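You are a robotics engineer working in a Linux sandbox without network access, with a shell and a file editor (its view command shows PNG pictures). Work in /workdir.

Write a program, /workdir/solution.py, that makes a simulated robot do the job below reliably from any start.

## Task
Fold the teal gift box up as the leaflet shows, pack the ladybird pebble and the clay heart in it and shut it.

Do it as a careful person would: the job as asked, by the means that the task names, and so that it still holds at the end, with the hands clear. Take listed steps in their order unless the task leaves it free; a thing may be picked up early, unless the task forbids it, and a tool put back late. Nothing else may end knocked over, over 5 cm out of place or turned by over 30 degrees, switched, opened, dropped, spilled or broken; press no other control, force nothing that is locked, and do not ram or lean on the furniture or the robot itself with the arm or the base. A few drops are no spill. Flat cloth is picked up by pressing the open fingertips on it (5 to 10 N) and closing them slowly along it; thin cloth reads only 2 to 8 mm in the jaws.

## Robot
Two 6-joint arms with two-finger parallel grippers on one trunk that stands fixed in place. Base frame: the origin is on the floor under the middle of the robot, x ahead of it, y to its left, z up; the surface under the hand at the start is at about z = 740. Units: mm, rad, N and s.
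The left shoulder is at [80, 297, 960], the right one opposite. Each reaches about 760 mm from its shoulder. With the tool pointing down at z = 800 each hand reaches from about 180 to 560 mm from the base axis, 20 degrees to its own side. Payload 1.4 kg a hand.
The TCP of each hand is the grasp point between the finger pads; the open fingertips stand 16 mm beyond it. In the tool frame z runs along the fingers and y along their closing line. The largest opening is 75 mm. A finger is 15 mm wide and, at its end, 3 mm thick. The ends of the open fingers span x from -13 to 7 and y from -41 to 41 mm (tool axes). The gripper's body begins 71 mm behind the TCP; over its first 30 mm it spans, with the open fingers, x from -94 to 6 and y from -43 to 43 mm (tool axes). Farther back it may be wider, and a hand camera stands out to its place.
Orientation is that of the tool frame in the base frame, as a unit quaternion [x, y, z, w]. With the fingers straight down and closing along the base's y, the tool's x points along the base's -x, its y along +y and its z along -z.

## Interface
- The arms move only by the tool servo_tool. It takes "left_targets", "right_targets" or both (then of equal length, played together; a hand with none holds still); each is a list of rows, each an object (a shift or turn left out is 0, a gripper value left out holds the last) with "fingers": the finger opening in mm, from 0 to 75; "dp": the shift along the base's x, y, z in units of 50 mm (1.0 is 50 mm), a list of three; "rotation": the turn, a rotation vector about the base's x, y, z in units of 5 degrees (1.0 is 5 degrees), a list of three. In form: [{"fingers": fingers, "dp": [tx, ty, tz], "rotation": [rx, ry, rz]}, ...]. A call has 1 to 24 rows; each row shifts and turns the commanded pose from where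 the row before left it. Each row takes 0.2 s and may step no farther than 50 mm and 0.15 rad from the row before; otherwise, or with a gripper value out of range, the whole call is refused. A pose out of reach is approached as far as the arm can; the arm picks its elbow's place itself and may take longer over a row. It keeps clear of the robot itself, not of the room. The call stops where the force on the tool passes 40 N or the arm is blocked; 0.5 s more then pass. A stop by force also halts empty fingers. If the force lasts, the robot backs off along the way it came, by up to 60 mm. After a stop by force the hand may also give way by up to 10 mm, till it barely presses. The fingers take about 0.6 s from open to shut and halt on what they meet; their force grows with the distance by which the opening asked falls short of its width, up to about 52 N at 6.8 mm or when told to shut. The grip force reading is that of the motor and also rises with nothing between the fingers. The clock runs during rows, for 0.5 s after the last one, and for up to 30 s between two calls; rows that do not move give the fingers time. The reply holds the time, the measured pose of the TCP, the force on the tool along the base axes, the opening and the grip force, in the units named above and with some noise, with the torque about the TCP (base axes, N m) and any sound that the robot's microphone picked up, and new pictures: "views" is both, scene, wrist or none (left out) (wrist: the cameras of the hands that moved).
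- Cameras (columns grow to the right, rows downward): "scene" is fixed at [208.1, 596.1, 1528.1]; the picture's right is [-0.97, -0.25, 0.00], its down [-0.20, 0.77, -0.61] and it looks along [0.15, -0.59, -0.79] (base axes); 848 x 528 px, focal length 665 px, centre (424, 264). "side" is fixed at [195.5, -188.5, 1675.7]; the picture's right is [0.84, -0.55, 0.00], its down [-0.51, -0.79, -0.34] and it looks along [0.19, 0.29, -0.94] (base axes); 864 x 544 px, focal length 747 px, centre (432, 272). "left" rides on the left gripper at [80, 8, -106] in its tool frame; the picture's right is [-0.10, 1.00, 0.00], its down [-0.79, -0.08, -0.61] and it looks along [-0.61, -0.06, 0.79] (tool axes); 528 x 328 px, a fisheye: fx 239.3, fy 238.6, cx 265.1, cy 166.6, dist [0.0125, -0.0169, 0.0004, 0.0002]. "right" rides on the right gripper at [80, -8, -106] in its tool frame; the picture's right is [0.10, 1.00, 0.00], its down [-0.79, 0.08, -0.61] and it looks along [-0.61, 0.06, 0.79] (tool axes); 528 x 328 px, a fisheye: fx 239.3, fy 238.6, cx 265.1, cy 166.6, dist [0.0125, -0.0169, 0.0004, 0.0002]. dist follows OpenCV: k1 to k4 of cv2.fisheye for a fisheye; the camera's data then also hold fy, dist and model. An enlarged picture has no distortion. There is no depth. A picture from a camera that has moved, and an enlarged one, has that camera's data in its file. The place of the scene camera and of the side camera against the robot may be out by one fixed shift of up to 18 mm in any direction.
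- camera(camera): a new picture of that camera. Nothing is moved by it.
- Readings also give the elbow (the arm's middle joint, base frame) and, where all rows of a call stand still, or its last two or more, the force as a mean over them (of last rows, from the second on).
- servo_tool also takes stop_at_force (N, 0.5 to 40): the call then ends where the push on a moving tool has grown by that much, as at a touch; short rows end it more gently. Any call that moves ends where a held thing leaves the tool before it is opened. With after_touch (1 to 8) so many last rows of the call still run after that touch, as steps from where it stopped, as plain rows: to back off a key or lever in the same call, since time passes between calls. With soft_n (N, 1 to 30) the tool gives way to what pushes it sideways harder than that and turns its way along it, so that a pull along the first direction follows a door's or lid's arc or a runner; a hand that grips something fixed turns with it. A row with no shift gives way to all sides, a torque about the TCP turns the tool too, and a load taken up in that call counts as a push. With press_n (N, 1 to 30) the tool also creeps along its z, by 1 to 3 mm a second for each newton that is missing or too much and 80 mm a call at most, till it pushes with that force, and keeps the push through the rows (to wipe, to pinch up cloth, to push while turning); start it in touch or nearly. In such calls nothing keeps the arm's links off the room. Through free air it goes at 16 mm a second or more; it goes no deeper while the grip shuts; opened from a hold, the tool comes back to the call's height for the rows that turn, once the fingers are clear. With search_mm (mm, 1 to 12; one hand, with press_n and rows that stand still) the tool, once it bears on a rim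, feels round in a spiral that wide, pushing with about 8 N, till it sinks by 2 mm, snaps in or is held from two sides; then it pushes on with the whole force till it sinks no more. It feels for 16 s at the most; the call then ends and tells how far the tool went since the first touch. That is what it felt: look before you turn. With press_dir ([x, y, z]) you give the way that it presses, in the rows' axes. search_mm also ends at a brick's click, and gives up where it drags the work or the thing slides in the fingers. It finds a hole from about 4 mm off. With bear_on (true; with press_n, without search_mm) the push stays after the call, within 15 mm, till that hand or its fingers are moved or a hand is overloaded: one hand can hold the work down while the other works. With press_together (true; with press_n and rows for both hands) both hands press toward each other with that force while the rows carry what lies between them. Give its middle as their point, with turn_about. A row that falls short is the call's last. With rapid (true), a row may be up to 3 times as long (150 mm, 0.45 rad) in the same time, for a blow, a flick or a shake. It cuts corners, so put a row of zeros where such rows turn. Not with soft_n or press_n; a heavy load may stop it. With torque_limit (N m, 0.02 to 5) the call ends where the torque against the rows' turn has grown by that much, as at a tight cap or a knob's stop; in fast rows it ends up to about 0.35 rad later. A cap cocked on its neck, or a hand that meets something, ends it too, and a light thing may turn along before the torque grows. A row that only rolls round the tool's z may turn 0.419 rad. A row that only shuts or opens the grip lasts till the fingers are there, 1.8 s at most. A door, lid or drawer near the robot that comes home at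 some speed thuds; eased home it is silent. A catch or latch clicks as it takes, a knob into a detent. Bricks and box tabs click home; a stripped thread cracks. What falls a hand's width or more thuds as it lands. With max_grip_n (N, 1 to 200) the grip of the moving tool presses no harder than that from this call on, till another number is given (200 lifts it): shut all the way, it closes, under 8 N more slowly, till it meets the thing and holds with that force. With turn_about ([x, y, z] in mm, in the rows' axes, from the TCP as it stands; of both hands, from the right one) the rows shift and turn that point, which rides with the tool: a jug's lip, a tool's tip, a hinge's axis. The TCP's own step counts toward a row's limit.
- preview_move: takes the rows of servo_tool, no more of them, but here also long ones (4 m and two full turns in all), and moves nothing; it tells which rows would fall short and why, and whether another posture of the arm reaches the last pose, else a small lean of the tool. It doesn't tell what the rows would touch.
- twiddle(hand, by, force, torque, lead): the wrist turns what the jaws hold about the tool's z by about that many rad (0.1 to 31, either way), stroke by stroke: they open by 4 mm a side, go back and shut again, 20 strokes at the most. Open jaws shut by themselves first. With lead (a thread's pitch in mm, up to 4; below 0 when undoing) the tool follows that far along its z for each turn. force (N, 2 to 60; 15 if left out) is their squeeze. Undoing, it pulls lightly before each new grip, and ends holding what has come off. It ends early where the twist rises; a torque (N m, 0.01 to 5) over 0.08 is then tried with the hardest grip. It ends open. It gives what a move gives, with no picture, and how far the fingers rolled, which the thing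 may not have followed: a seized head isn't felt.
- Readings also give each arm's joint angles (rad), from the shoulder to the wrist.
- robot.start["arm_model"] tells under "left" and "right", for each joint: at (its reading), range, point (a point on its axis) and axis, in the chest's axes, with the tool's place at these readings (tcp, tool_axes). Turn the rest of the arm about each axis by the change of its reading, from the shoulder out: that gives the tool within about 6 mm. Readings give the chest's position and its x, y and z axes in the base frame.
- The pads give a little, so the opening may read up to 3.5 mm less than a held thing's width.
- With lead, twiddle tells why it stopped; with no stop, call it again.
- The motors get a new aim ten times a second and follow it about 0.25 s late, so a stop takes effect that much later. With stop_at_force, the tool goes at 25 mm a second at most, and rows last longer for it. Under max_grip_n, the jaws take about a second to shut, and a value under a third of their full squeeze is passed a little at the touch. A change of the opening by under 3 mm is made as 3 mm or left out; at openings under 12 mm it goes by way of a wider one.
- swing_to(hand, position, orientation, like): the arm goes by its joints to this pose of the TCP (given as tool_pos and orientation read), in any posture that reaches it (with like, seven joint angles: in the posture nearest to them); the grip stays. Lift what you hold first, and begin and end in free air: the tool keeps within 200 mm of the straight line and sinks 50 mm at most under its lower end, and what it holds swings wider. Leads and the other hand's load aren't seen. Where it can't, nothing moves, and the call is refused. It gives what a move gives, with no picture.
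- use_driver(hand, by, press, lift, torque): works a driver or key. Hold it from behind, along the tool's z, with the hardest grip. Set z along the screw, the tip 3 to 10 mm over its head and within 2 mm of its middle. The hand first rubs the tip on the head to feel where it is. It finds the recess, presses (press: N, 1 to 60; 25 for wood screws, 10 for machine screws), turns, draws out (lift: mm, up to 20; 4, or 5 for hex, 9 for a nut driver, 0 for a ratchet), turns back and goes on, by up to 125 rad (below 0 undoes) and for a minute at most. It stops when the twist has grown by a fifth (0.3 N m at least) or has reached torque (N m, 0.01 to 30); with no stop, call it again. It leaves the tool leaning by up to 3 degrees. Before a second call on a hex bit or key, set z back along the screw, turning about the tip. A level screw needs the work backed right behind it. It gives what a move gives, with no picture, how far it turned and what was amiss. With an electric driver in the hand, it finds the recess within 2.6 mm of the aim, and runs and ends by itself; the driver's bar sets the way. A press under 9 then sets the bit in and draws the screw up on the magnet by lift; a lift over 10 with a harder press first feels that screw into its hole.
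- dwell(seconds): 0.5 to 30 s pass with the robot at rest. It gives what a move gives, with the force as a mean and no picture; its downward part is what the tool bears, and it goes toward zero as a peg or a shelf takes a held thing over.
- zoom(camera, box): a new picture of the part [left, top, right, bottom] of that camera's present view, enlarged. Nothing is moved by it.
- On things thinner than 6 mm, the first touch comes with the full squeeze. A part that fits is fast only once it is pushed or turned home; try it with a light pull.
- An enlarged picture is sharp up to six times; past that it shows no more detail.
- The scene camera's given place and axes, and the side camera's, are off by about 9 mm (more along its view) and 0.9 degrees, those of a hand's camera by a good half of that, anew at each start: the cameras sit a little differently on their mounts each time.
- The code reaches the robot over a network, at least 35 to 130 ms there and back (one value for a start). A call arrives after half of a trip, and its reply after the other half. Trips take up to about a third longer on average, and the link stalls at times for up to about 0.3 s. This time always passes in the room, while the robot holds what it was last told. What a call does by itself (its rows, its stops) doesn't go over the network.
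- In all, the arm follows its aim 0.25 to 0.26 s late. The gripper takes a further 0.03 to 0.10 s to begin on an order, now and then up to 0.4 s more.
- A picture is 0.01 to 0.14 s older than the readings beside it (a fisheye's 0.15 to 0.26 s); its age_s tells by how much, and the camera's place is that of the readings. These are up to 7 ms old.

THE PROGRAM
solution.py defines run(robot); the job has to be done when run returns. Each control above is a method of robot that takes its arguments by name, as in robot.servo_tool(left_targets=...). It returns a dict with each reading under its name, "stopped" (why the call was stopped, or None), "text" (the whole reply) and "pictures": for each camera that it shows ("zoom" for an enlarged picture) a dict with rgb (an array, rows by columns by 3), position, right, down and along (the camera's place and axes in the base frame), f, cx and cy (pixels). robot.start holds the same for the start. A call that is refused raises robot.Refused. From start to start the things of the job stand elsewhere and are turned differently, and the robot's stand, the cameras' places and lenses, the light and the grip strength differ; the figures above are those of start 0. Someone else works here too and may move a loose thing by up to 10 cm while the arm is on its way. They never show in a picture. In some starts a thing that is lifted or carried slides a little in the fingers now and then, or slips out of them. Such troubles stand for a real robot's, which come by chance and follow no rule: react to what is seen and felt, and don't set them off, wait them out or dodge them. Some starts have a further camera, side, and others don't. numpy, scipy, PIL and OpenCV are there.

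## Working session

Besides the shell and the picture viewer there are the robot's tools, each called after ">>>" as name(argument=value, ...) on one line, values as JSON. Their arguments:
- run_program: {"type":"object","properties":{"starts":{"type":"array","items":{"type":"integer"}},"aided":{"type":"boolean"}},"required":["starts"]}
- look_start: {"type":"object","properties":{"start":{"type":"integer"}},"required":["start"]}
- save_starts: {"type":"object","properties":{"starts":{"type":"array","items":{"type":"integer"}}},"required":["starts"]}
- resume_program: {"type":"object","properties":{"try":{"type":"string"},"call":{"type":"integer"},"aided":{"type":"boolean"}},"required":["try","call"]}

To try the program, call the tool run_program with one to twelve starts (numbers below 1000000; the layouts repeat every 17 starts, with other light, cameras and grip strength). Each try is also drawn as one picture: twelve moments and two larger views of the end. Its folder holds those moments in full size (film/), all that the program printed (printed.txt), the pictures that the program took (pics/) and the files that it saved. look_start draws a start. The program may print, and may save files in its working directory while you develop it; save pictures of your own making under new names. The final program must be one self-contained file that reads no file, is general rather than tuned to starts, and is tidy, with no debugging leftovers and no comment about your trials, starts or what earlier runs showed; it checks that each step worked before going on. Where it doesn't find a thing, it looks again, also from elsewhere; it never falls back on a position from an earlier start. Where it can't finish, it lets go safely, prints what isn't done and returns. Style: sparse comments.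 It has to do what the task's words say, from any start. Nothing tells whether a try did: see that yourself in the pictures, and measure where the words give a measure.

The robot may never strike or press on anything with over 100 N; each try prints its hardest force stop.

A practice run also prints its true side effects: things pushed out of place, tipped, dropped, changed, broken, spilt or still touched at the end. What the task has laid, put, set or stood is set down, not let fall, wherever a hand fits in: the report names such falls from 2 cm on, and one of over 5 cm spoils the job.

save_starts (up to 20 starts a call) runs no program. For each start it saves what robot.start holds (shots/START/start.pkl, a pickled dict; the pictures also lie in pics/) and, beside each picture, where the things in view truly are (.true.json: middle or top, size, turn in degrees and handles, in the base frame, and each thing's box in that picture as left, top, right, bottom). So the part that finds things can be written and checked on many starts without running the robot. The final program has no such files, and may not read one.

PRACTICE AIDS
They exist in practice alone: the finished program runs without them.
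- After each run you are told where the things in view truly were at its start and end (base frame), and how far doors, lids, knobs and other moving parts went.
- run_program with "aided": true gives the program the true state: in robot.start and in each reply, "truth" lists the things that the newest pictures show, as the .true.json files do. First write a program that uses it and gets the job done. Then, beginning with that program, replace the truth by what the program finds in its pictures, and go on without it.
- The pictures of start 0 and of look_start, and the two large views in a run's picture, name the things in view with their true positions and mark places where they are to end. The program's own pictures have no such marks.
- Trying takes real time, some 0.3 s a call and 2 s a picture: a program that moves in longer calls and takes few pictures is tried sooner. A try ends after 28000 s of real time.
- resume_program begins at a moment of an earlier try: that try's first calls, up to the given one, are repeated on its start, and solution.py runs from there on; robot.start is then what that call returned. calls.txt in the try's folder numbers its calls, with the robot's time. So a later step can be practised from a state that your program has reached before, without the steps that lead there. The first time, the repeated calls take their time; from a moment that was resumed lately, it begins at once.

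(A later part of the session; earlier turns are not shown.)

```bash
cd /workdir && cat src/c_world.py src/d_hands.py src/d_sight.py
```

```text
def arc(x, y, rx, ry, first, last):
    return [(x + rx * cos(a), y + ry * sin(a)) for a in steps(first, last, 20)]


class Item:
    """A thing to be packed: its colour, its outline at several heights, and its grips (x, y, turn of the jaws)."""

    def __init__(self, name, hues, saturation, outline, layers, grips):
        self.name, self.hues, self.saturation, self.grips = name, hues, saturation, grips
        self.layers = np.array([[(scale * x, scale * y, z) for x, y in outline] for z, scale in layers])
        self.convex, self.place = cv2.isContourConvex(np.float32(outline)), None

    def colour(self, rgb):
        hue, saturation, value = cv2.split(cv2.cvtColor(rgb / 255, cv2.COLOR_RGB2HSV))
        return ((hue - self.hues[0]) % 360 < self.hues[1] - self.hues[0]) & (saturation > self.saturation) & (value > 0.14)

    def sightings(self, view):
        """For each patch of this colour: how well the shape fits it, and at which place."""
        def stamp(outlines):
            image = np.zeros((200, 200), np.uint8)
            for outline in outlines:
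                cv2.fillPoly(image, [np.int32((view.ground(outline, 11) - centre + 100) * 8)], 1, shift=3)
            moments = cv2.moments(image)
            return image, np.array([moments["m10"], moments["m01"]]) / max(moments["m00"], 1)

        mask = self.colour(cv2.resize(view.rgb, None, fx=2, fy=2))
        for contour in cv2.findContours(np.uint8(mask), cv2.RETR_EXTERNAL, cv2.CHAIN_APPROX_NONE)[0]:
            outline = (cv2.convexHull(contour) if self.convex else contour)[:, 0] / 2 - 0.25
            patch = view.ground(outline, 11)
            if view.rays(outline)[:, 2].max() > -0.2 or not 500 < cv2.contourArea(np.float32(patch)) < 5000:
                continue
            centre, fits = patch.mean(0), []
            seen, middle = stamp([outline])
            for yaw in range(0, 360, 6):
                model, offset = stamp(view.project(apply(on_table(*centre, yaw), self.layers)))
                model = np.roll(model, np.round(middle - offset).astype(int), (1, 0))
                fits.append((np.count_nonzero(model & seen) / np.count_nonzero(model | seen), *centre + middle - offset, yaw))
            yield max(fits)


def make_items():
    pebble = Item("ladybird pebble", (347, 372), 0.42, arc(0, 0, 23.5, 18.5, 0, 340), [(11 + 11 * sin(a), cos(a)) for a in range(-60, 61, 20)], [(0, 0, 0)])
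    heart = Item("clay heart", (300, 347), 0.19, [(0, -20), *arc(11, 7, 13, 13, -49, 148), *arc(-11, 7, 13, 13, 32, 229)],
                 [(z, 1) for z in steps(0, 17, 4)], [(-5, 3, 41), (5, 3, -41)])
    return {-1: pebble, 1: heart}


class Table:
    """A map of the bare table round the blank."""

    GRID = np.stack(np.meshgrid(np.arange(80, 900, 5), np.arange(-600, 600, 5), [TABLE], indexing="ij"), -1)[:, :, 0]

    def __init__(self, views, place):
        apart = np.min([panel.beyond(apply(inv(on_table(*place)), self.GRID)) for panel in PANELS.values()], 0)
        shades = [np.full(self.GRID.shape, np.nan)]
        for view in views:
            rgb = cv2.remap(view.rgb, np.float32(view.project(self.GRID)), None, cv2.INTER_LINEAR) + 5
            seen = view.shows(self.GRID) & (unit(view.pose[:3, 3] - self.GRID)[..., 2] > 0.35)
            beside = seen & (apart > 8) & (apart < 60)
            if beside.sum() > 60:
                shades.append(np.where(seen[..., None], rgb / np.percentile(rgb[beside], 65, axis=0), np.nan))
        shades, count = np.log(shades), np.isfinite(shades).sum(0)
        red, green, blue = np.moveaxis(np.take_along_axis(np.sort(shades, 0), count[None] // 2, 0)[0], 2, 0)
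        tinted = ((2 * green - red - blue > 0.17) | (red - blue > 0.14 + 0.15 * np.abs(green))) & (apart > 10)
        x, y, middle = self.GRID[:, 0, 0], self.GRID[0, :, 1], apply(on_table(*place), PIVOT)
        rows = ((green > 0.25) | tinted)[:, np.abs(y - middle[1]) < 280].mean(1) > 0.4
        self.near_edge = x[rows & (x < middle[0] - 60)].max(initial=150)
        columns = tinted[np.abs(x - self.near_edge - 220) < 160].mean(0) > 0.6
        across = np.minimum(y - y[columns & (y < middle[1])].max(initial=-560), y[columns & (y > middle[1])].min(initial=560) - y)

        # The leaflet's stand: its teal drawings and the white paper round them.
        drawn = (shades @ (-1, 0.5, 0.5) > 0.4).sum(0) > np.maximum(0.2 * count[..., 0], 1)
        drawn = ndi.binary_opening(drawn & (apart > 25) & (across > 0) & (x > middle[0] + 100)[:, None])
        drawn[-1, len(y) // 2] = True
        away = 5 * ndi.distance_transform_edt(~drawn)
        paper = (away < 40) | ndi.binary_opening((green > 0.25) & (away < 100) & (across > 20))
        stand = cv2.fillConvexPoly(np.zeros(apart.shape, np.uint8), cv2.convexHull(np.int32(np.argwhere(paper.T))), 1)
        inside = 5 * ndi.distance_transform_edt(stand)
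        self.margins = np.minimum(5 * ndi.distance_transform_edt(1 - stand) - inside, across)
        self.balls = np.dstack([self.GRID, 0.65 * inside])[::8, ::8][inside[::8, ::8] > 10]
        self.shade = np.exp(np.dstack([red, green, blue]))

    def margin(self, P):
        """How far these points lie from whatever bounds the bare table at its back and sides."""
        return ndi.map_coordinates(self.margins, np.moveaxis((np.atleast_2d(P)[..., :2] - self.GRID[0, 0, :2]) / 5, -1, 0), order=1, cval=-100)


class Hands:
    """Moves the fingertips through poses given in the frame of the box."""

    def __init__(self, robot):
        self.robot = robot
        self.arms = {side: Arm(name, robot.start) for side, name in NAME.items()}
        self.place = np.zeros(3)
        self.angles = dict.fromkeys(HINGES, 0.0)
        self.clicks = 0
        self.bearing = None

    @property
    def box(self):
        return on_table(*self.place)

    def call(self, name, **arguments):
        reply = getattr(self.robot, name)(**arguments)
        for arm in self.arms.values():
            arm.read(reply)
        self.clicks += "click" in reply["text"]
        return reply

    def aim(self, side):
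        return inv(self.box) @ self.arms[side].aim

    def pose(self, side):
        return inv(self.box) @ self.arms[side].pose

    def play(self, targets, carrying=False, **options):
        """targets: per side, equally many pairs of command and opening."""
        done = 0
        while done < (count := max(map(len, targets.values()))):
            rows = {NAME[side] + "_targets": [self.arms[side].row(*t) for t in pairs[done:done + 24]] for side, pairs in targets.items()}
            reply = self.call("servo_tool", **rows, **options)
            why = reply["stopped"] or "out of reach" * ("out of reach" in reply["text"])
            slip = re.search(r"row (\d+).*left the tool", reply["text"])
            done += int(slip[1]) if slip else 24
            if why and (carrying or not slip):
                for arm in self.arms.values():
                    if reply["stopped"] or arm.name + "_targets" in rows:
                        arm.settle()
                raise Trouble(f"a move was cut short ({why})")
            for side, arm in self.arms.items():
                if slip and side != self.bearing:
                    pairs = targets.get(side, [(arm.command, None)] * count)
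                    targets[side], arm.command = pairs[:done] + pairs[done - 1:done] * 2 + pairs[done - 1:], arm.reading

    def move(self, paths, step=25, **options):
        """paths: per side, poses or (pose, load) or (pose, load, opening); the hands keep in step."""
        targets = {side: [] for side in paths}
        for k in range(max(map(len, paths.values()))):
            legs, count = [], 1
            for side, path in paths.items():
                point, arm = path[min(k, len(path) - 1)], self.arms[side]
                T, load, *opening = point if isinstance(point, tuple) else (point, (0, 0, 0))
                A, B = arm.aim, self.box @ T
                F, G = arm.load, (np.r_[load, 0, 0, 0][:6].reshape(2, 3) @ self.box[:3, :3].T).ravel()
                turn = norm(rotvec(B[:3, :3] @ A[:3, :3].T))
                count = max(count, norm((B - A)[:3, 3]) / step, turn / 0.12 + norm((G - F)[:3]) / 5)
                legs.append((side, A, B, F, G, opening[0] if opening else None))
            for side, A, B, F, G, opening in legs:
                targets[side] += [(self.arms[side].target(blend(A, B, s), F + s * (G - F)), opening) for s in steps(0, 1, 1 / count)[1:]]
        self.play(targets, **options)

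    def go(self, side, *path, **options):
        self.move({side: path}, **options)

    def room(self, side, postures, opening=0, angles=None, alone=False):
        """How far the arm stays from everything, for each posture and each of its balls."""
        balls = np.array([self.arms[side].balls(q, opening) for q in postures])
        P, other = balls[..., :3], self.arms[-side]
        things = self.obstacles if alone else np.r_[self.obstacles, other.balls(other.aim_q, other.opening) + (0, 0, 0, 8)]
        frames = folded(angles or self.angles)
        gaps = [panel.distance(apply(inv(self.box @ frames[name]), P)) for name, panel in PANELS.items()]
        gaps += [P[..., 2] - TABLE, np.maximum(P[..., 0] - 170, P[..., 2] - 900)]
        gaps += [(norm(P[:, :, None] - things[:, :3], axis=-1) - things[:, 3]).min(-1)]
        return np.min(gaps, 0) - balls[..., 3]

    def route(self, side, goal, opening):
        """The shortest clear chain of postures to goal, by way of up to two others."""
        arm = self.arms[side]
        ends = [arm.aim_q, arm.posture(goal)]
        if ends[1] is None:
            raise Trouble(f"the {arm.name} arm can't reach {np.round(goal[:3, 3])}")
        first, last = self.room(side, ends, opening)
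        span = lambda a, b: norm((a - b) * (400, 400, 350, 250, 200, 110), axis=-1)

        @cache
        def lack(i, k):
            qs = nodes[i] + np.outer(steps(0, 1, 18 / (1 + span(nodes[i], nodes[k]))), nodes[k] - nodes[i])
            need = np.minimum(first - 8 + 0.08 * span(qs, ends[0])[:, None], last - 8 + 0.08 * span(qs, ends[1])[:, None])
            return max(0, (np.minimum(need, 18) - self.room(side, qs, opening)).max())

        nodes, near = list(ends), ([], [])
        if not lack(0, 1):
            return ends
        for T, group in zip((arm.aim, goal), near):
            for back, out, up in product((0, 70), (0, 70, 170), (0, 50, 120, 200)):
                q = arm.posture(shifted(T, -back, -side * out, up))
                if q is not None:
                    group.append(len(nodes))
                    nodes.append(q)
        chains = sorted(((0, i, k, 1) for i, k in product(*near)), key=lambda c: sum(span(nodes[i], nodes[k]) for i, k in zip(c, c[1:])))
        for slack in (0, 6, 12, 20):
            for chain in chains:
                if all(lack(chain[i], chain[i + 1]) <= slack for i in (0, 2, 1)):
                    return [nodes[i] for i in chain]
        raise Trouble(f"the {arm.name} arm has no clear way")

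    def swing(self, side, goal, opening=None):
        """A free move, evenly in all joints."""
        arm, targets = self.arms[side], []
        chain = self.route(side, self.box @ goal, max(arm.opening, opening or 0))
        for start, end in zip(chain, chain[1:]):
            A, B = arm.true(start)[0], arm.true(end)[0]
            count = 1 + 1.1 * max(norm((B - A)[:3, 3]) / 34, norm(rotvec(B[:3, :3] @ A[:3, :3].T)) / 0.12, np.abs(end - start).max() / 0.12)
            targets += [(arm.target(arm.true(start + s * (end - start))[0], np.zeros(6)), opening) for s in [*steps(0, 1, 1 / count)[1:], 1]]
        self.play({side: targets})

    def bear(self, side, force):
        """Has the robot itself keep up this hand's push, whatever stops the other hand."""
        self.call("servo_tool", **{NAME[side] + "_targets": [{}] * 3}, press_n=force, press_dir=[0, 0, -1], bear_on=True)
        self.bearing = side

    def resync(self, side):
        """Bearing shifts the robot's commanded pose; this sets it back to the known one."""
        arm, self.bearing = self.arms[side], None
        turn = Rotation.from_matrix(arm.command[:3, :3]).as_quat()
        with suppress(self.robot.Refused):
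            self.call("swing_to", hand=arm.name, position=arm.command[:3, 3].tolist(), orientation=turn.tolist(), like=np.insert(arm.q, 2, 0).tolist())

    def grip(self, side, opening, force=200):
        self.play({side: [(None, opening)] * 4}, max_grip_n=force)

    def wait(self, seconds):
        self.call("dwell", seconds=seconds)


STATION = np.array([400.0, 0.0, -90.0])
FRONTWARD, OUTWARD, UP = np.array([(0.0, -1, 0), (1, 0, 0), (0, 0, 1)])
LOOKOUTS = [
    ((150, -30, 200), UP, OUTWARD), ((70, 70, 90), UP, OUTWARD), ((50, -70, 80), (0, 0.2, 1), OUTWARD),
    ((60, 0, 110), (0.5, -0.1, 1), OUTWARD), ((50, 0, 90), (0.2, -0.6, 1), OUTWARD), ((150, -40, 80), (0, -0.1, 1), FRONTWARD),
    ((80, 0, 90), (1, 0, 1), FRONTWARD), ((70, 0, 90), (1, -0.1, 1), (-1, -0.2, 0)), ((60, 20, 90), (0.6, -0.7, 1), (-0.8, -1, 0)),
    ((60, 0, 100), (0, -0.6, 1), FRONTWARD), ((100, -40, 90), (-0.4, -0.15, 1), FRONTWARD), ((230, 40, 170), (0.1, -0.1, 1), (-1, -0.6, 0)),
    ((290, -100, 220), UP, FRONTWARD),
]
ARM_SPREAD = np.repeat([0.01, 0.03, 5, 0.012, 5, 0.007], 3)


class Eyes(Hands):
    """Calibrates the arms on the flat blank and keeps track of things with the hands' cameras."""

    def __init__(self, robot):
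        super().__init__(robot)
        self.place, self.items, self.table = STATION, make_items(), None
        self.lenses = {side: View(robot.start["pictures"][name], np.eye(4), []) for side, name in NAME.items()}

    @property
    def obstacles(self):
        balls = [(*item.place[:2], TABLE, 27) for item in self.items.values() if item.place is not None]
        return np.array([(0, 0, 0, 1), *balls, *(self.table.balls if self.table else ())])

    def view(self, side, subject=None):
        """A hand's picture, enlarged on the points of subject if they take up only a part of it."""
        arm, lens, picture = self.arms[side], self.lenses[side], None
        if subject is not None:
            pixels = np.clip(lens.project(apply(inv(arm.camera(arm.links)), subject)), 0, lens.size)
            half = max(np.ptp(pixels, axis=0).max() / 2 + 14, 70)
            if half < 150:
                middle = np.clip((pixels.min(0) + pixels.max(0)) / 2, half, lens.size - half)
                picture = self.robot.zoom(camera=arm.name, box=[int(p) for p in (*middle - half, *middle + half)])["pictures"]["zoom"]
        picture = picture or self.robot.camera(camera=arm.name)["pictures"][arm.name]
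        pose = arm.camera(arm.links) @ inv(arm.reading @ arm.mount) @ camera_pose(picture)
        balls = np.concatenate([a.balls(a.q, a.opening) for a in self.arms.values()])
        return View(picture, pose, balls[norm(balls[:, :3] - pose[:3, 3], axis=1) > 70])

    def visit(self, side, lookout, opening=None):
        self.swing(side, inv(self.box) @ on_table(*STATION) @ tool(*lookout, side), opening)

    def look_around(self):
        shots = []
        for side in NAME:
            self.visit(side, LOOKOUTS[-1], 75)
        for side, lookout in product(NAME, LOOKOUTS):
            self.visit(side, lookout)
            self.wait(0.5)
            shots.append((self.arms[side], self.arms[side].links, self.view(side)))
        return shots

    def calibrate(self, shots):
        """Finds the blank and the arms' errors together; tells which share of the pictures agree with the result."""
        self.place = search([shots[k + len(LOOKOUTS) * i][2] for k in (0, 3) for i in (0, 1)], self.angles, STATION, (220, 260, 180))[0]
        rigid = np.zeros(3 + len(HINGES))
        for rough in (True, False):
            sights = []
            for arm, q, view in shots:
                place = search([view], self.angles, self.place, (45, 45, 8))[0] if rough else self.place
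                fit = Fit([view], place, self.angles, rigid, (15, 0.07), (16, 12, 8, 5, 3) if rough else (8, 4, 2))
                if fit.share > 0.6 and fit.matched.sum() > 60:
                    spread = inv(fit.information[-6:, -6:]) + np.diag(np.repeat([0.4, 0.002], 3) ** 2)
                    sights.append((arm, q, inv(view.pose) @ on_table(*place), inv(np.linalg.cholesky(spread))))

            def misses(x):
                self.arms[-1].errors, self.arms[1].errors = x[3:].reshape(2, -1) * ARM_SPREAD
                gaps = [(weights, seen @ inv(on_table(*x[:3])) @ arm.camera(q)) for arm, q, seen, weights in sights]
                r = np.concatenate([weights @ np.r_[D[:3, 3], rotvec(D[:3, :3])] for weights, D in gaps] + [[]])
                return np.r_[r / (1 + r ** 2 / 6) ** 0.3, x[3:], self.gauge(x[:3])]

            best = least_squares(misses, np.r_[self.place, self.arms[-1].errors / ARM_SPREAD, self.arms[1].errors / ARM_SPREAD], ftol=1e-4, max_nfev=25)
            agreeing = np.sum(norm(misses(best.x)[:6 * len(sights)].reshape(-1, 6), axis=1) < 6)
            self.place = np.r_[best.x[:2], wrap(best.x[2] + 90) - 90]
            for arm, q, view in shots:
                view.pose = arm.camera(q)
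            self.show("cal", len(sights), agreeing, best.fun[:6 * len(sights)].std(), best.nfev, self.place)
        return agreeing / len(shots)

    def gauge(self, place):
        return []

    def survey(self):
        shots = self.look_around()
        if self.calibrate(shots) > 0.8:
            views = [view for *_, view in shots]
            self.table = Table(views, self.place)
            for item in self.items.values():
                self.spot(item, views)

    def track(self, views, places, guesses):
        moved = [name for name in HINGES if any(name in guess for guess in guesses)]
        _, place, angles = min((descend(views, place, {**self.angles, **guess}, moved) for place, guess in product(places, guesses)), key=lambda found: found[0])
        spread = [5, 5, 2] + [6 if name in moved else 0.3 + 1.5 * (angles[name] > 3) for name in HINGES]
        return Fit(views, place, angles, spread, (0.7, 0.003), (8, 5, 3))

    def look(self, *guesses, spread=None):
        """Measures the box anew. guesses: hinge angles that may hold by now; spread: how far it may have slid."""
        guesses = guesses or [{}]
        shown = ["base", "front", "back"] + [name for name, panel in PANELS.items() if any(hinge in guesses[0] for hinge in panel.hinges)]
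        subject = np.concatenate([apply(folded({**self.angles, **guess}, self.place)[name], PANELS[name].corners) for guess, name in product(guesses, shown)])
        self.wait(0.5)
        for spread in (spread, (130, 130, 42)):
            views = [self.view(side, None if spread else subject) for side in NAME]
            fit = self.track(views, search(views, {**self.angles, **guesses[0]}, self.place, spread, 3) if spread else [self.place], guesses)
            if fit.share > 0.5:
                self.place, self.angles = fit.place, fit.angles
                return
        raise Trouble("the box isn't to be made out")

    def spot(self, item, views):
        sightings = [(fit - 0.1 * (self.table.margin(place)[0] < -15), *place) for view in views for fit, *place in item.sightings(view)]
        fit, *place = max(sightings, default=[0])
        if fit > 0.8:
            item.place = np.array(place)
        return fit > 0.8

    def roomy(self, side, poses, opening):
        """Whether the arm can take all these poses with its hand and links clear of things."""
        postures = [self.arms[side].posture(T) for T in poses]
        return all(q is not None for q in postures) and self.room(side, postures, opening)[:, 2 * len(FINGER):].min() > 8

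    def peer(self, item):
        """Looks down on where the item was last seen."""
        for _ in range(3):
            x, y, _ = item.place
            near = -1 if y > 0 else 1
            for lean, side, turn in product((0, 15, 30), (near, -near), (180, 135, 90, 45)):
                toward = unit((self.arms[side].point[0] - (x, y, 0)) * (1, 1, 0))
                T = tool((x, y, TABLE), cos(lean) * UP + sin(lean) * toward, (cos(turn), -side * sin(turn), 0)) @ frame([-20, 0, -130])
                if self.roomy(side, [T], 0):
                    break
            else:
                return False
            self.swing(side, inv(self.box) @ T)
            self.wait(0.5)
            if not self.spot(item, [self.view(side)]):
                return False
            if norm(item.place[:2] - (x, y)) < 50:
                return self.spot(item, [self.view(side, apply(on_table(*item.place), item.layers[0]))])

    def find(self, item):
        if item.place is not None and self.peer(item):
            return
        views = []
        for side in NAME:
            self.visit(side, LOOKOUTS[-1], 75)
        for side, lookout in product(NAME, LOOKOUTS[:2] + LOOKOUTS[-2:]):
            with suppress(Trouble):
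                self.visit(side, (np.maximum(lookout[0], (170, -100, 130)), *lookout[1:]))
                self.wait(0.5)
                views.append(self.view(side))
        if not (self.spot(item, views) and self.peer(item)):
            raise Trouble(f"the {item.name} isn't to be seen")
```

```bash
cd /workdir && cat src/e_job.py
```

```text
LOW_SPOTS = [(side * x, y) for side in NAME for x, y in ((180, -10), (115, -15), (100, -78), (40, -85))]
SPOTS = LOW_SPOTS + [(side * x, y) for side in NAME for x, y in ((100, 78), (98, 163), (30, 232))]
EAR_WAYS = {
    "back": (((1, 0, 1), FRONTWARD), ((0.7, -0.75, 1), (-0.8, -1, 0))),
    "front": (((0.7, -0.3, 1), OUTWARD), ((0.7, 0.05, 1), OUTWARD)),
}


class Folder(Eyes):
    """The single moves that slide and fold the card."""

    def stroke(self, change, spots):
        """Finds two spots and ways to hold the hands for sliding the blank by change."""
        places = [on_table(*self.place + s * change) for s in steps(0, 1, 1 / max(2, norm(change[:2]) / 14 + abs(change[2]) / 6))]
        tracks = [np.array([apply(B, [*spot, CARD + 1]) for B in places]) for spot in spots]
        tracks = [t for t in tracks if t[:, 0].min() > max(self.table.near_edge + 25, 250)]
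        start = self.place

        @cache
        def way(side, i):
            for wrist, camera in (((-0.1, -0.45 * side, 1), (-0.3, -side, 0)), ((-0.35, -0.3 * side, 1), (-1, -0.7 * side, 0)), ((0.1, -0.7 * side, 1), (0.2, -side, 0))):
                path, fits = [tool(p, wrist, camera) for p in tracks[i]], True
                for s in (0, 1, 0.5):
                    q = self.arms[side].posture(shifted(path[int(s * (len(path) - 1))], 0, 0, 25)) if fits else None
                    self.place = start + s * change
                    fits = q is not None and self.room(side, [q], alone=True).min() > 12
                self.place = start
                if fits:
                    return [inv(self.box) @ T for T in path]

        strain = lambda side, i: np.max(norm(tracks[i][:, :2] - (420, -170 * side), axis=1)) ** 2
        pairs = [(l, r) for l, r in product(range(len(tracks)), repeat=2) if (tracks[l] - tracks[r])[:, 1].min() > 130 and norm(tracks[l][0] - tracks[r][0]) > 190]
        for l, r in sorted(pairs, key=lambda p: strain(-1, p[0]) + strain(1, p[1])):
            if way(-1, l) and way(1, r):
                return {-1: way(-1, l), 1: way(1, r)}

    def slide(self, goal, spots):
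        """Presses both hands' tips on the flat card and slides it toward goal."""
        turn = wrap(goal[2] - self.place[2])
        for parts in range(int(abs(turn) / 70) + 1, 9):
            change = turned(goal, self.place[2] + turn / parts) - self.place
            paths = self.stroke(change, spots)
            if paths:
                break
        else:
            raise Trouble("the blank lies out of reach")
        press = np.array([0, 0, -7.0])
        for side, p in paths.items():
            self.swing(side, shifted(p[0], 0, 0, 30), 0)
        self.move({side: [shifted(p[0], 0, 0, 8), p[0], (p[0], press)] for side, p in paths.items()}, step=15)
        for side, p in paths.items():
            ways = [unit((B - A)[:3, 3]) for A, B in zip(p, p[1:])]
            p = [(shifted(T, *4 * way), press + 3.2 * way) for T, way in zip(p[1:], ways)]
            paths[side] = p + [p[-1], p[-1][0], shifted(p[-1][0], 0, 0, 12), shifted(p[-1][0], 0, 0, 30)]
        self.move(paths)
        self.place = self.place + change

    def rest(self, *sides):
        for side in sides or NAME:
            self.visit(side, ((240, -20, 150), (0.45, -0.1, 1), FRONTWARD), 0)

    def hold(self, side, x, y, load=(0, 0, -20), wrist=(0.75, -0.1, 1), camera=OUTWARD):
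        T = shifted(tool((x, y, CARD), wrist, camera, side), 0, 0, 2)
        self.swing(side, shifted(backed(T, 15), 0, 0, 20), 0)
        self.go(side, shifted(T, 0, 0, 8), T, (T, (0, 0, load[2])), (T, load), step=15)

    def let_go(self, side):
        T = self.aim(side)
        self.go(side, T, shifted(backed(T, 15), 0, 0, 20))

    def crease(self, name, point):
        """The hinge's frame at a point of the flap: origin, function of the angle giving the flap's way, radius."""
        panel = PANELS[name]
        T = folded(self.angles)[panel.parent]
        point = np.array([*point, CARD / 2])
        radius = (point - panel.hinge) @ panel.out
        return apply(T, point - radius * panel.out), lambda a: T[:3, :3] @ (cos(a) * panel.out + sin(a) * np.array(UP)), radius

    def prise(self, side, name, edge, by, lean=0, gap=4.0):
        """One finger presses the card down behind the crease, the other grips the flap's cut edge, and the hand rolls."""
        panel = PANELS[name]
        camera = side * OUTWARD if panel.out[1] else FRONTWARD
        edge = np.array([*edge, CARD])
        upright = tool(edge + 5.5 * sin(lean) * UP, cos(lean) * UP + sin(lean) * camera, camera)

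        def rolled(a, span, at_heel, at_edge, push=0, gap=0):
            heel = edge - (span - gap - 3) * panel.out
            T = turn_about(heel, panel.axis, a - 2.4) @ shifted(upright, *(gap - span / 2) * panel.out)
            return T, np.r_[-(at_heel + at_edge) * UP - push * panel.out, np.cross(heel - T[:3, 3], (at_edge - at_heel) * UP)]

        T, load = rolled(0, 75, 22, 4, gap=gap)
        self.swing(side, shifted(T, 0, 0, 25), 75)
        self.go(side, shifted(T, 0, 0, 6), T, (T, load), step=10)
        span = 74 - gap
        self.go(side, *[(*rolled(0, span, 22, 4, 2), 0)] * 5, max_grip_n=11)
        with suppress(Trouble):
            for a in steps(6, by, 6):
                self.go(side, *[(*rolled(b, span - b / 10, 25, -3, 4), 0) for b in (a - 4, a - 2, a)], max_grip_n=11 + a / 30)
                self.show("prise", side)
            self.wait(1.5)
        self.snap("prise", side)
        T, load = self.aim(side), rolled(a, span, 25, -3, 3)[1]
        self.go(side, (T, load / 2, 75), (T, load / 4), T, shifted(backed(T, 15), 0, 0, 20), max_grip_n=200)

    def sweep(self, side, name, point, wrist, camera, end, forces, bite=9, openings=(0, 0)):
        """The path of a finger that hooks the flap's edge and then follows its outer face round the hinge."""
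        origin, way, radius = self.crease(name, point)
        T, start = tool((0, 0, 0), wrist, camera, side), self.angles[name]
        slant = np.degrees(np.arctan2(-T[:3, 2] @ way(90), -T[:3, 2] @ way(0)))
        across = T[:3, 1] * np.sign(T[:3, 1] @ way(slant + 90))
        path = []
        for a in steps(start, end, min(6, 800 / radius)):
            finger, opening = max(a, slant), round(np.interp(a, (60, 110), openings) / 5) * 5
            tip = origin + radius * way(a) - bite * way(finger) + np.interp(a - slant, (0, 90), (0 if opening else 4, 1.5)) * way(finger - 90)
            tip[2] = max(tip[2], 4)
            path.append((shifted(T, *tip + across * opening / 2), np.interp(a, (start, start + 20, 100), (0, *forces)) * way(finger + 85), opening))
        return shifted(path[0][0], *8 * unit(way(slant - 90) * (1, 1, 0))), path

    def ear_path(self, side, wall):
        """A fingertip takes the ear round low down, where the push has little leverage on the wall."""
        name, sign = (wall + " ear", side), PANELS[wall].out[1]
        first, last = (tool((0, 0, 0), *way, side) for way in EAR_WAYS[wall])
        path = []
        for a in steps(self.angles[name] - 15, 162, 10):
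            lean = min(self.angles[wall], 78) + np.interp(a, (-15, 15, 90, 150), (0, 10, 2, -6))
            T = blend(first, last, np.interp(a, (15, 125), (0, 1)))
            ear = folded({wall: lean, name: a})[name]
            push = ear[:3, 2]
            tip = apply(ear, (side * 114, sign * 63, 0)) - push * (np.abs(push @ T[:3, :2]) @ (5.5, 2.7))
            path.append((shifted(T, *tip), push * np.interp(a - self.angles[name], (0, 20, 70), (0, 3, 1.8))))
        return path

    def fold_ear(self, side, wall):
        path = self.ear_path(side, wall)
        self.swing(side, shifted(backed(path[0][0], 30), *20 * PANELS[wall].out), 0)
        self.go(side, shifted(path[0][0], *10 * PANELS[wall].out), *path, step=12)
        self.wait(4)
        self.snap("ear", side)
        back = [T for T, _ in path[:-11:-1]]
        self.go(side, *back, backed(back[-1], 30))

    def roll_path(self, side):
        """One finger stands the side flap up and takes its edge round over the ears, while the other backs the outer wall."""
        names = [(part, side) for part in ("outer", "top", "inner")]
        start = np.array([self.angles[name] for name in names])
        keys = []  # the leading tip's place, the fingers' slant and forward lean, the opening, the push
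        for outer in [start[0], *steps(start[0] + 8, 84, 8)]:
            angles = np.r_[outer, start[1:] + 9 * (outer > start[0])]
            edge, slant = apply(folded(dict(zip(names, angles)))[names[2]], (side * 210.7, 6, 0)), max(angles.sum(), 55)
            x, z = side * edge[0] - 12 * cos(slant) + 2.5, max(edge[2] - 12 * sin(slant) - 2, 5)
            keys.append((x, 6 + outer / 5, z, 55, 34 + outer / 12, np.interp(outer, (40, 84), (0, 56)), *1.6 * (outer > start[0]) * np.array([-sin(slant), cos(slant)])))
        keys += [(46, 26, 88, 62, 42, 64, -1.5, -1), (38, 32, 68, 64, 44, 64, 0, -2), (38, 32, 60, 66, 45, 54, 0, -2), (41, 32, 46, 70, 45, 50, 0, -2),
                 (50, 32, 28, 80, 46, 38, 0, -1), (60, 32, 18, 90, 46, 28, 0, 0)]
        path = []
        for x, y, z, slant, lean, opening, *push in keys:
            middle = x + opening / 2 * sin(slant), y, z - opening / 2 * cos(slant)
            T = tool(middle, (cos(slant), -sin(lean) / cos(lean), sin(slant)), FRONTWARD, side)
            path.append((T, (side * push[0], 0, push[1]), opening))
        return path

    def brace(self, side, *walls):
        """The fingers' slanted backs bear on the ears' edges and draw them in, which stands the long walls up."""
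        path = []
        for s in steps(0, 1, 0.15):
            frames = folded({**self.angles, **{wall: self.angles[wall] * (1 - s) + 91 * s for wall in walls}})
            spots = np.array([apply(frames[wall + " ear", side], (side * 116, 97 * PANELS[wall].out[1], 1.5)) for wall in walls])
            T = shifted(tool((-18, 0, 4), (sin(48), 0, cos(48)), UP, side), *spots.mean(0))
            path.append((T, (0, 0, -10 * len(walls)), np.clip(np.ptp(spots[:, 1]) - 5, 0, 75)))
        T, load, opening = path[0]
        self.swing(side, shifted(T, 0, 0, 25), opening)
        self.go(side, shifted(T, 0, 0, 6), T, *path, path[-1], step=10)

    def steady(self, side, force=6, y=-14, lean=43):
        """Takes hold of a finished side wall."""
        T = tool((79.6, y, 43), (0, -sin(lean), cos(lean)), FRONTWARD, side)
        self.swing(side, shifted(T, 0, -12, 42), 30)
        self.go(side, T, T, step=15)
        self.grip(side, 0, 25)
        self.go(side, (T, (0, 0, -force)))

    def drag(self, side, place):
        """Moves the tray by the wall in this hand."""
        T = inv(self.box) @ on_table(*place) @ self.aim(side)
        self.go(side, T, T, step=12)
        self.place = np.array(place, float)

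    def release(self, side):
        T = self.aim(side)
        self.go(side, T, T)
        self.grip(side, 30)
        self.go(side, shifted(T, 0, -5, 15), shifted(T, 0, -15, 48), step=15)

    def roll(self, side):
        path = self.roll_path(side)
        before = shifted(path[0][0], 14 * side, 0, 0)
        self.swing(side, backed(before, 30), 0)
        self.go(side, before, *path, step=10)
        self.show("roll", side); self.snap("roll", side, -side)
        self.latch(side)

    def swing_wall(self, name, *sweep):
        before, path = self.sweep(1, name, *sweep)
        self.swing(1, shifted(before, 0, 0, 30), path[0][2])
        self.go(1, before, *path)
        self.wait(8)
        self.snap(name)
        back = [T for T, *_ in path[:-13:-1]]
        self.go(1, *back, backed(back[-1], 40))

    def latch(self, side):
        """The palm presses the rolled wall's ridge while the jaws rock its foot across the slot, till the tab clicks."""
        def astride(tilt, force=0, opening=None):
            T = tool((76 + 85 * tilt, 32, 13 if force else 18), (-tilt, -sin(46), cos(46)), FRONTWARD, side)
            return T, np.r_[-force * UP, np.cross(85 * T[:3, 2], force * UP)], opening

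        clicks = self.clicks
        self.go(side, *[astride(0.05, 0, 20)] * 3, *[astride(0.08, 0, 12)] * 4)
        snug = (self.arms[side].opening - 7) / 65
        tilts = snug + steps(0.015, -0.06, 0.004)
        self.go(side, astride(tilts[0], 5))
        for force in (25, 27, 30, 32):
            self.go(side, *[astride(tilt, force) for tilt in tilts])
            self.show("latch", side); self.snap("latch", -side)
            tilts = tilts[::-1]
            if self.clicks > clicks:
                break
        self.go(side, *[astride(0.02, 26)] * 10)
        self.snap("latch", -side)
        self.go(side, astride(0.02), *[astride(0.02, 0, 26)] * 3, shifted(astride(0.02)[0], 0, 0, 62))

    def bend_tuck(self, side):
        """Pinches the tuck flap and tips it forward; then the upper finger alone takes it on round."""
        def hand(tuck, lid, force=0):
            follow = np.interp(tuck, (0, 84, 150), (0, 84, 60))
            opening = 3 + 34 * sin(tuck - follow)
            T = folded({**self.angles, "lid": lid, "tuck": tuck})["tuck"] @ turn_about(np.array([0, 237, 0]), OUTWARD, follow - tuck)
            pinch = np.interp(tuck, (65, 84), (1, 0))
            push = np.r_[(1 - pinch) * np.array([0, -cos(max(tuck + lid, 108)), -sin(max(tuck + lid, 108))]) + pinch * np.array([0, 0.45, 0]), 33 * pinch, 0, 0]
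            return T @ tool((32, 237, opening / 2), (sin(40), cos(40), 0), OUTWARD, side), force * push, opening if tuck > 84 else None

        T = hand(self.angles["tuck"], self.angles["lid"])[0]
        self.swing(side, backed(T, 48), 36)
        self.go(side, T, T, step=20)
        self.grip(side, 0, 30)
        self.go(side, *[hand(a, np.interp(a, (110, 135), (-3, -10)), 6) for a in steps(self.angles["tuck"], 150, 6)])
        self.wait(4)
        self.show("tuck", side); self.snap("tuck", side, -side)
        path = [hand(a, np.interp(a, (110, 150), (-3, -10)))[0] for a in steps(150, 110, 8)]
        self.go(side, *path, shifted(path[-1], 0, 0, 15), shifted(backed(path[-1], 55), 0, 0, 10), step=12)

    def fold_wing(self, side):
        """One finger takes the wing round, then the jaws squeeze it against the lid."""
        lid = folded(self.angles)["lid"]

        def hand(a, opening):
            return lid @ tool((74 + 33 * cos(a), 146, 34 * sin(a) - 3 * cos(a) - opening / 2), (sin(72), cos(72), 0), OUTWARD, side)

        push = lambda a: np.interp(a, (0, 25, 110, 140), (0, 2.8, 2.8, 0)) * np.array([-side * sin(a), -cos(a), 0])
        path = [(hand(a, opening), push(a), opening) for a in steps(self.angles["wing", side], 170, 10) for opening in [np.interp(a, (100, 170), (55, 8))]]
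        self.swing(side, shifted(backed(path[0][0], 25), 0, 20, 0), 55)
        self.go(side, shifted(path[0][0], 0, 10, 0), *path, step=12)
        self.wait(4)
        self.show("wing", side); self.snap("wing", side, -side)
        back = [(T, (0, 0, 0), opening) for T, _, opening in path[:-10:-1]]
        self.go(side, *back, backed(back[-1][0], 45))

    def lean_on(self, side):
        """Sets the parted fingertips on a side wall's outer corner, clear of the lid's way."""
        T = tool((80.5, -10, 59.5), (sin(48), -0.1, cos(48)), FRONTWARD, side)
        self.swing(side, backed(T, 35), 12)
        self.go(side, shifted(T, 3 * side, 0, 8), shifted(T, 2 * side, 0, 0), (T, (0, 0, -6)), (T, (-3 * side, 0, -18)), step=10)

    def shut(self, side):
        """One fingertip curls the tuck flap in while the other brings the lid down."""
        def hand(heel, lean, opening):
            return tool(heel - opening / 2 * np.array([0, cos(lean), sin(lean)]), (0.5, -sin(lean), cos(lean)), OUTWARD, side)

        lid, tuck, path = self.angles["lid"], self.angles["tuck"], []
        for lid, curl in [*product([lid], steps(tuck, 118, 6)), *product(steps(lid, 69, 4)[1:], [118])]:
            frames, lean = folded({**self.angles, "lid": lid, "tuck": curl}), np.interp(lid, (25, 69), (10, 30)) + (118 - curl) / 8
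            front = apply(frames["tuck"], (0, 240, -0.5))
            opening = apply(inv(frames["lid"]), front)[2] / cos(lid - lean) + max(0, 112 - curl) / 3
            heel = front + opening * np.array([0, cos(lean), sin(lean)])
            push = frames["lid"][:3, :3] @ (0, -np.interp(curl, (tuck, 118), (1, 4.2)), np.interp(lid, (20, 50), (0, 2)) * (curl > 112))
            path.append((hand(heel, lean, opening), push, opening))
        self.swing(side, shifted(path[0][0], 0, 0, 30), path[0][2])
        self.go(side, shifted(path[0][0], 0, 0, 6), *path, step=12)
        self.show("shut", side); self.snap("shut", side, -side)
        path = []
        for lid in steps(69, 93, 1):
            lean, wide = np.interp(lid, (69, 73), (30, -2)), np.interp(lid, (69, 71, 74), (opening, opening + 5, 75))
            path.append((hand(apply(turn_about(np.array([0, 49, 62.5]), OUTWARD, lid - 69), heel), lean, wide), (0, 0, -4), wide))
        self.go(side, *path, (path[-1][0], (0, 0, -12)))
        self.wait(8)
        self.show("shut", side); self.snap("shut", side, -side)
        self.go(side, path[-1][0], shifted(path[-1][0], 0, -10, 70))
```

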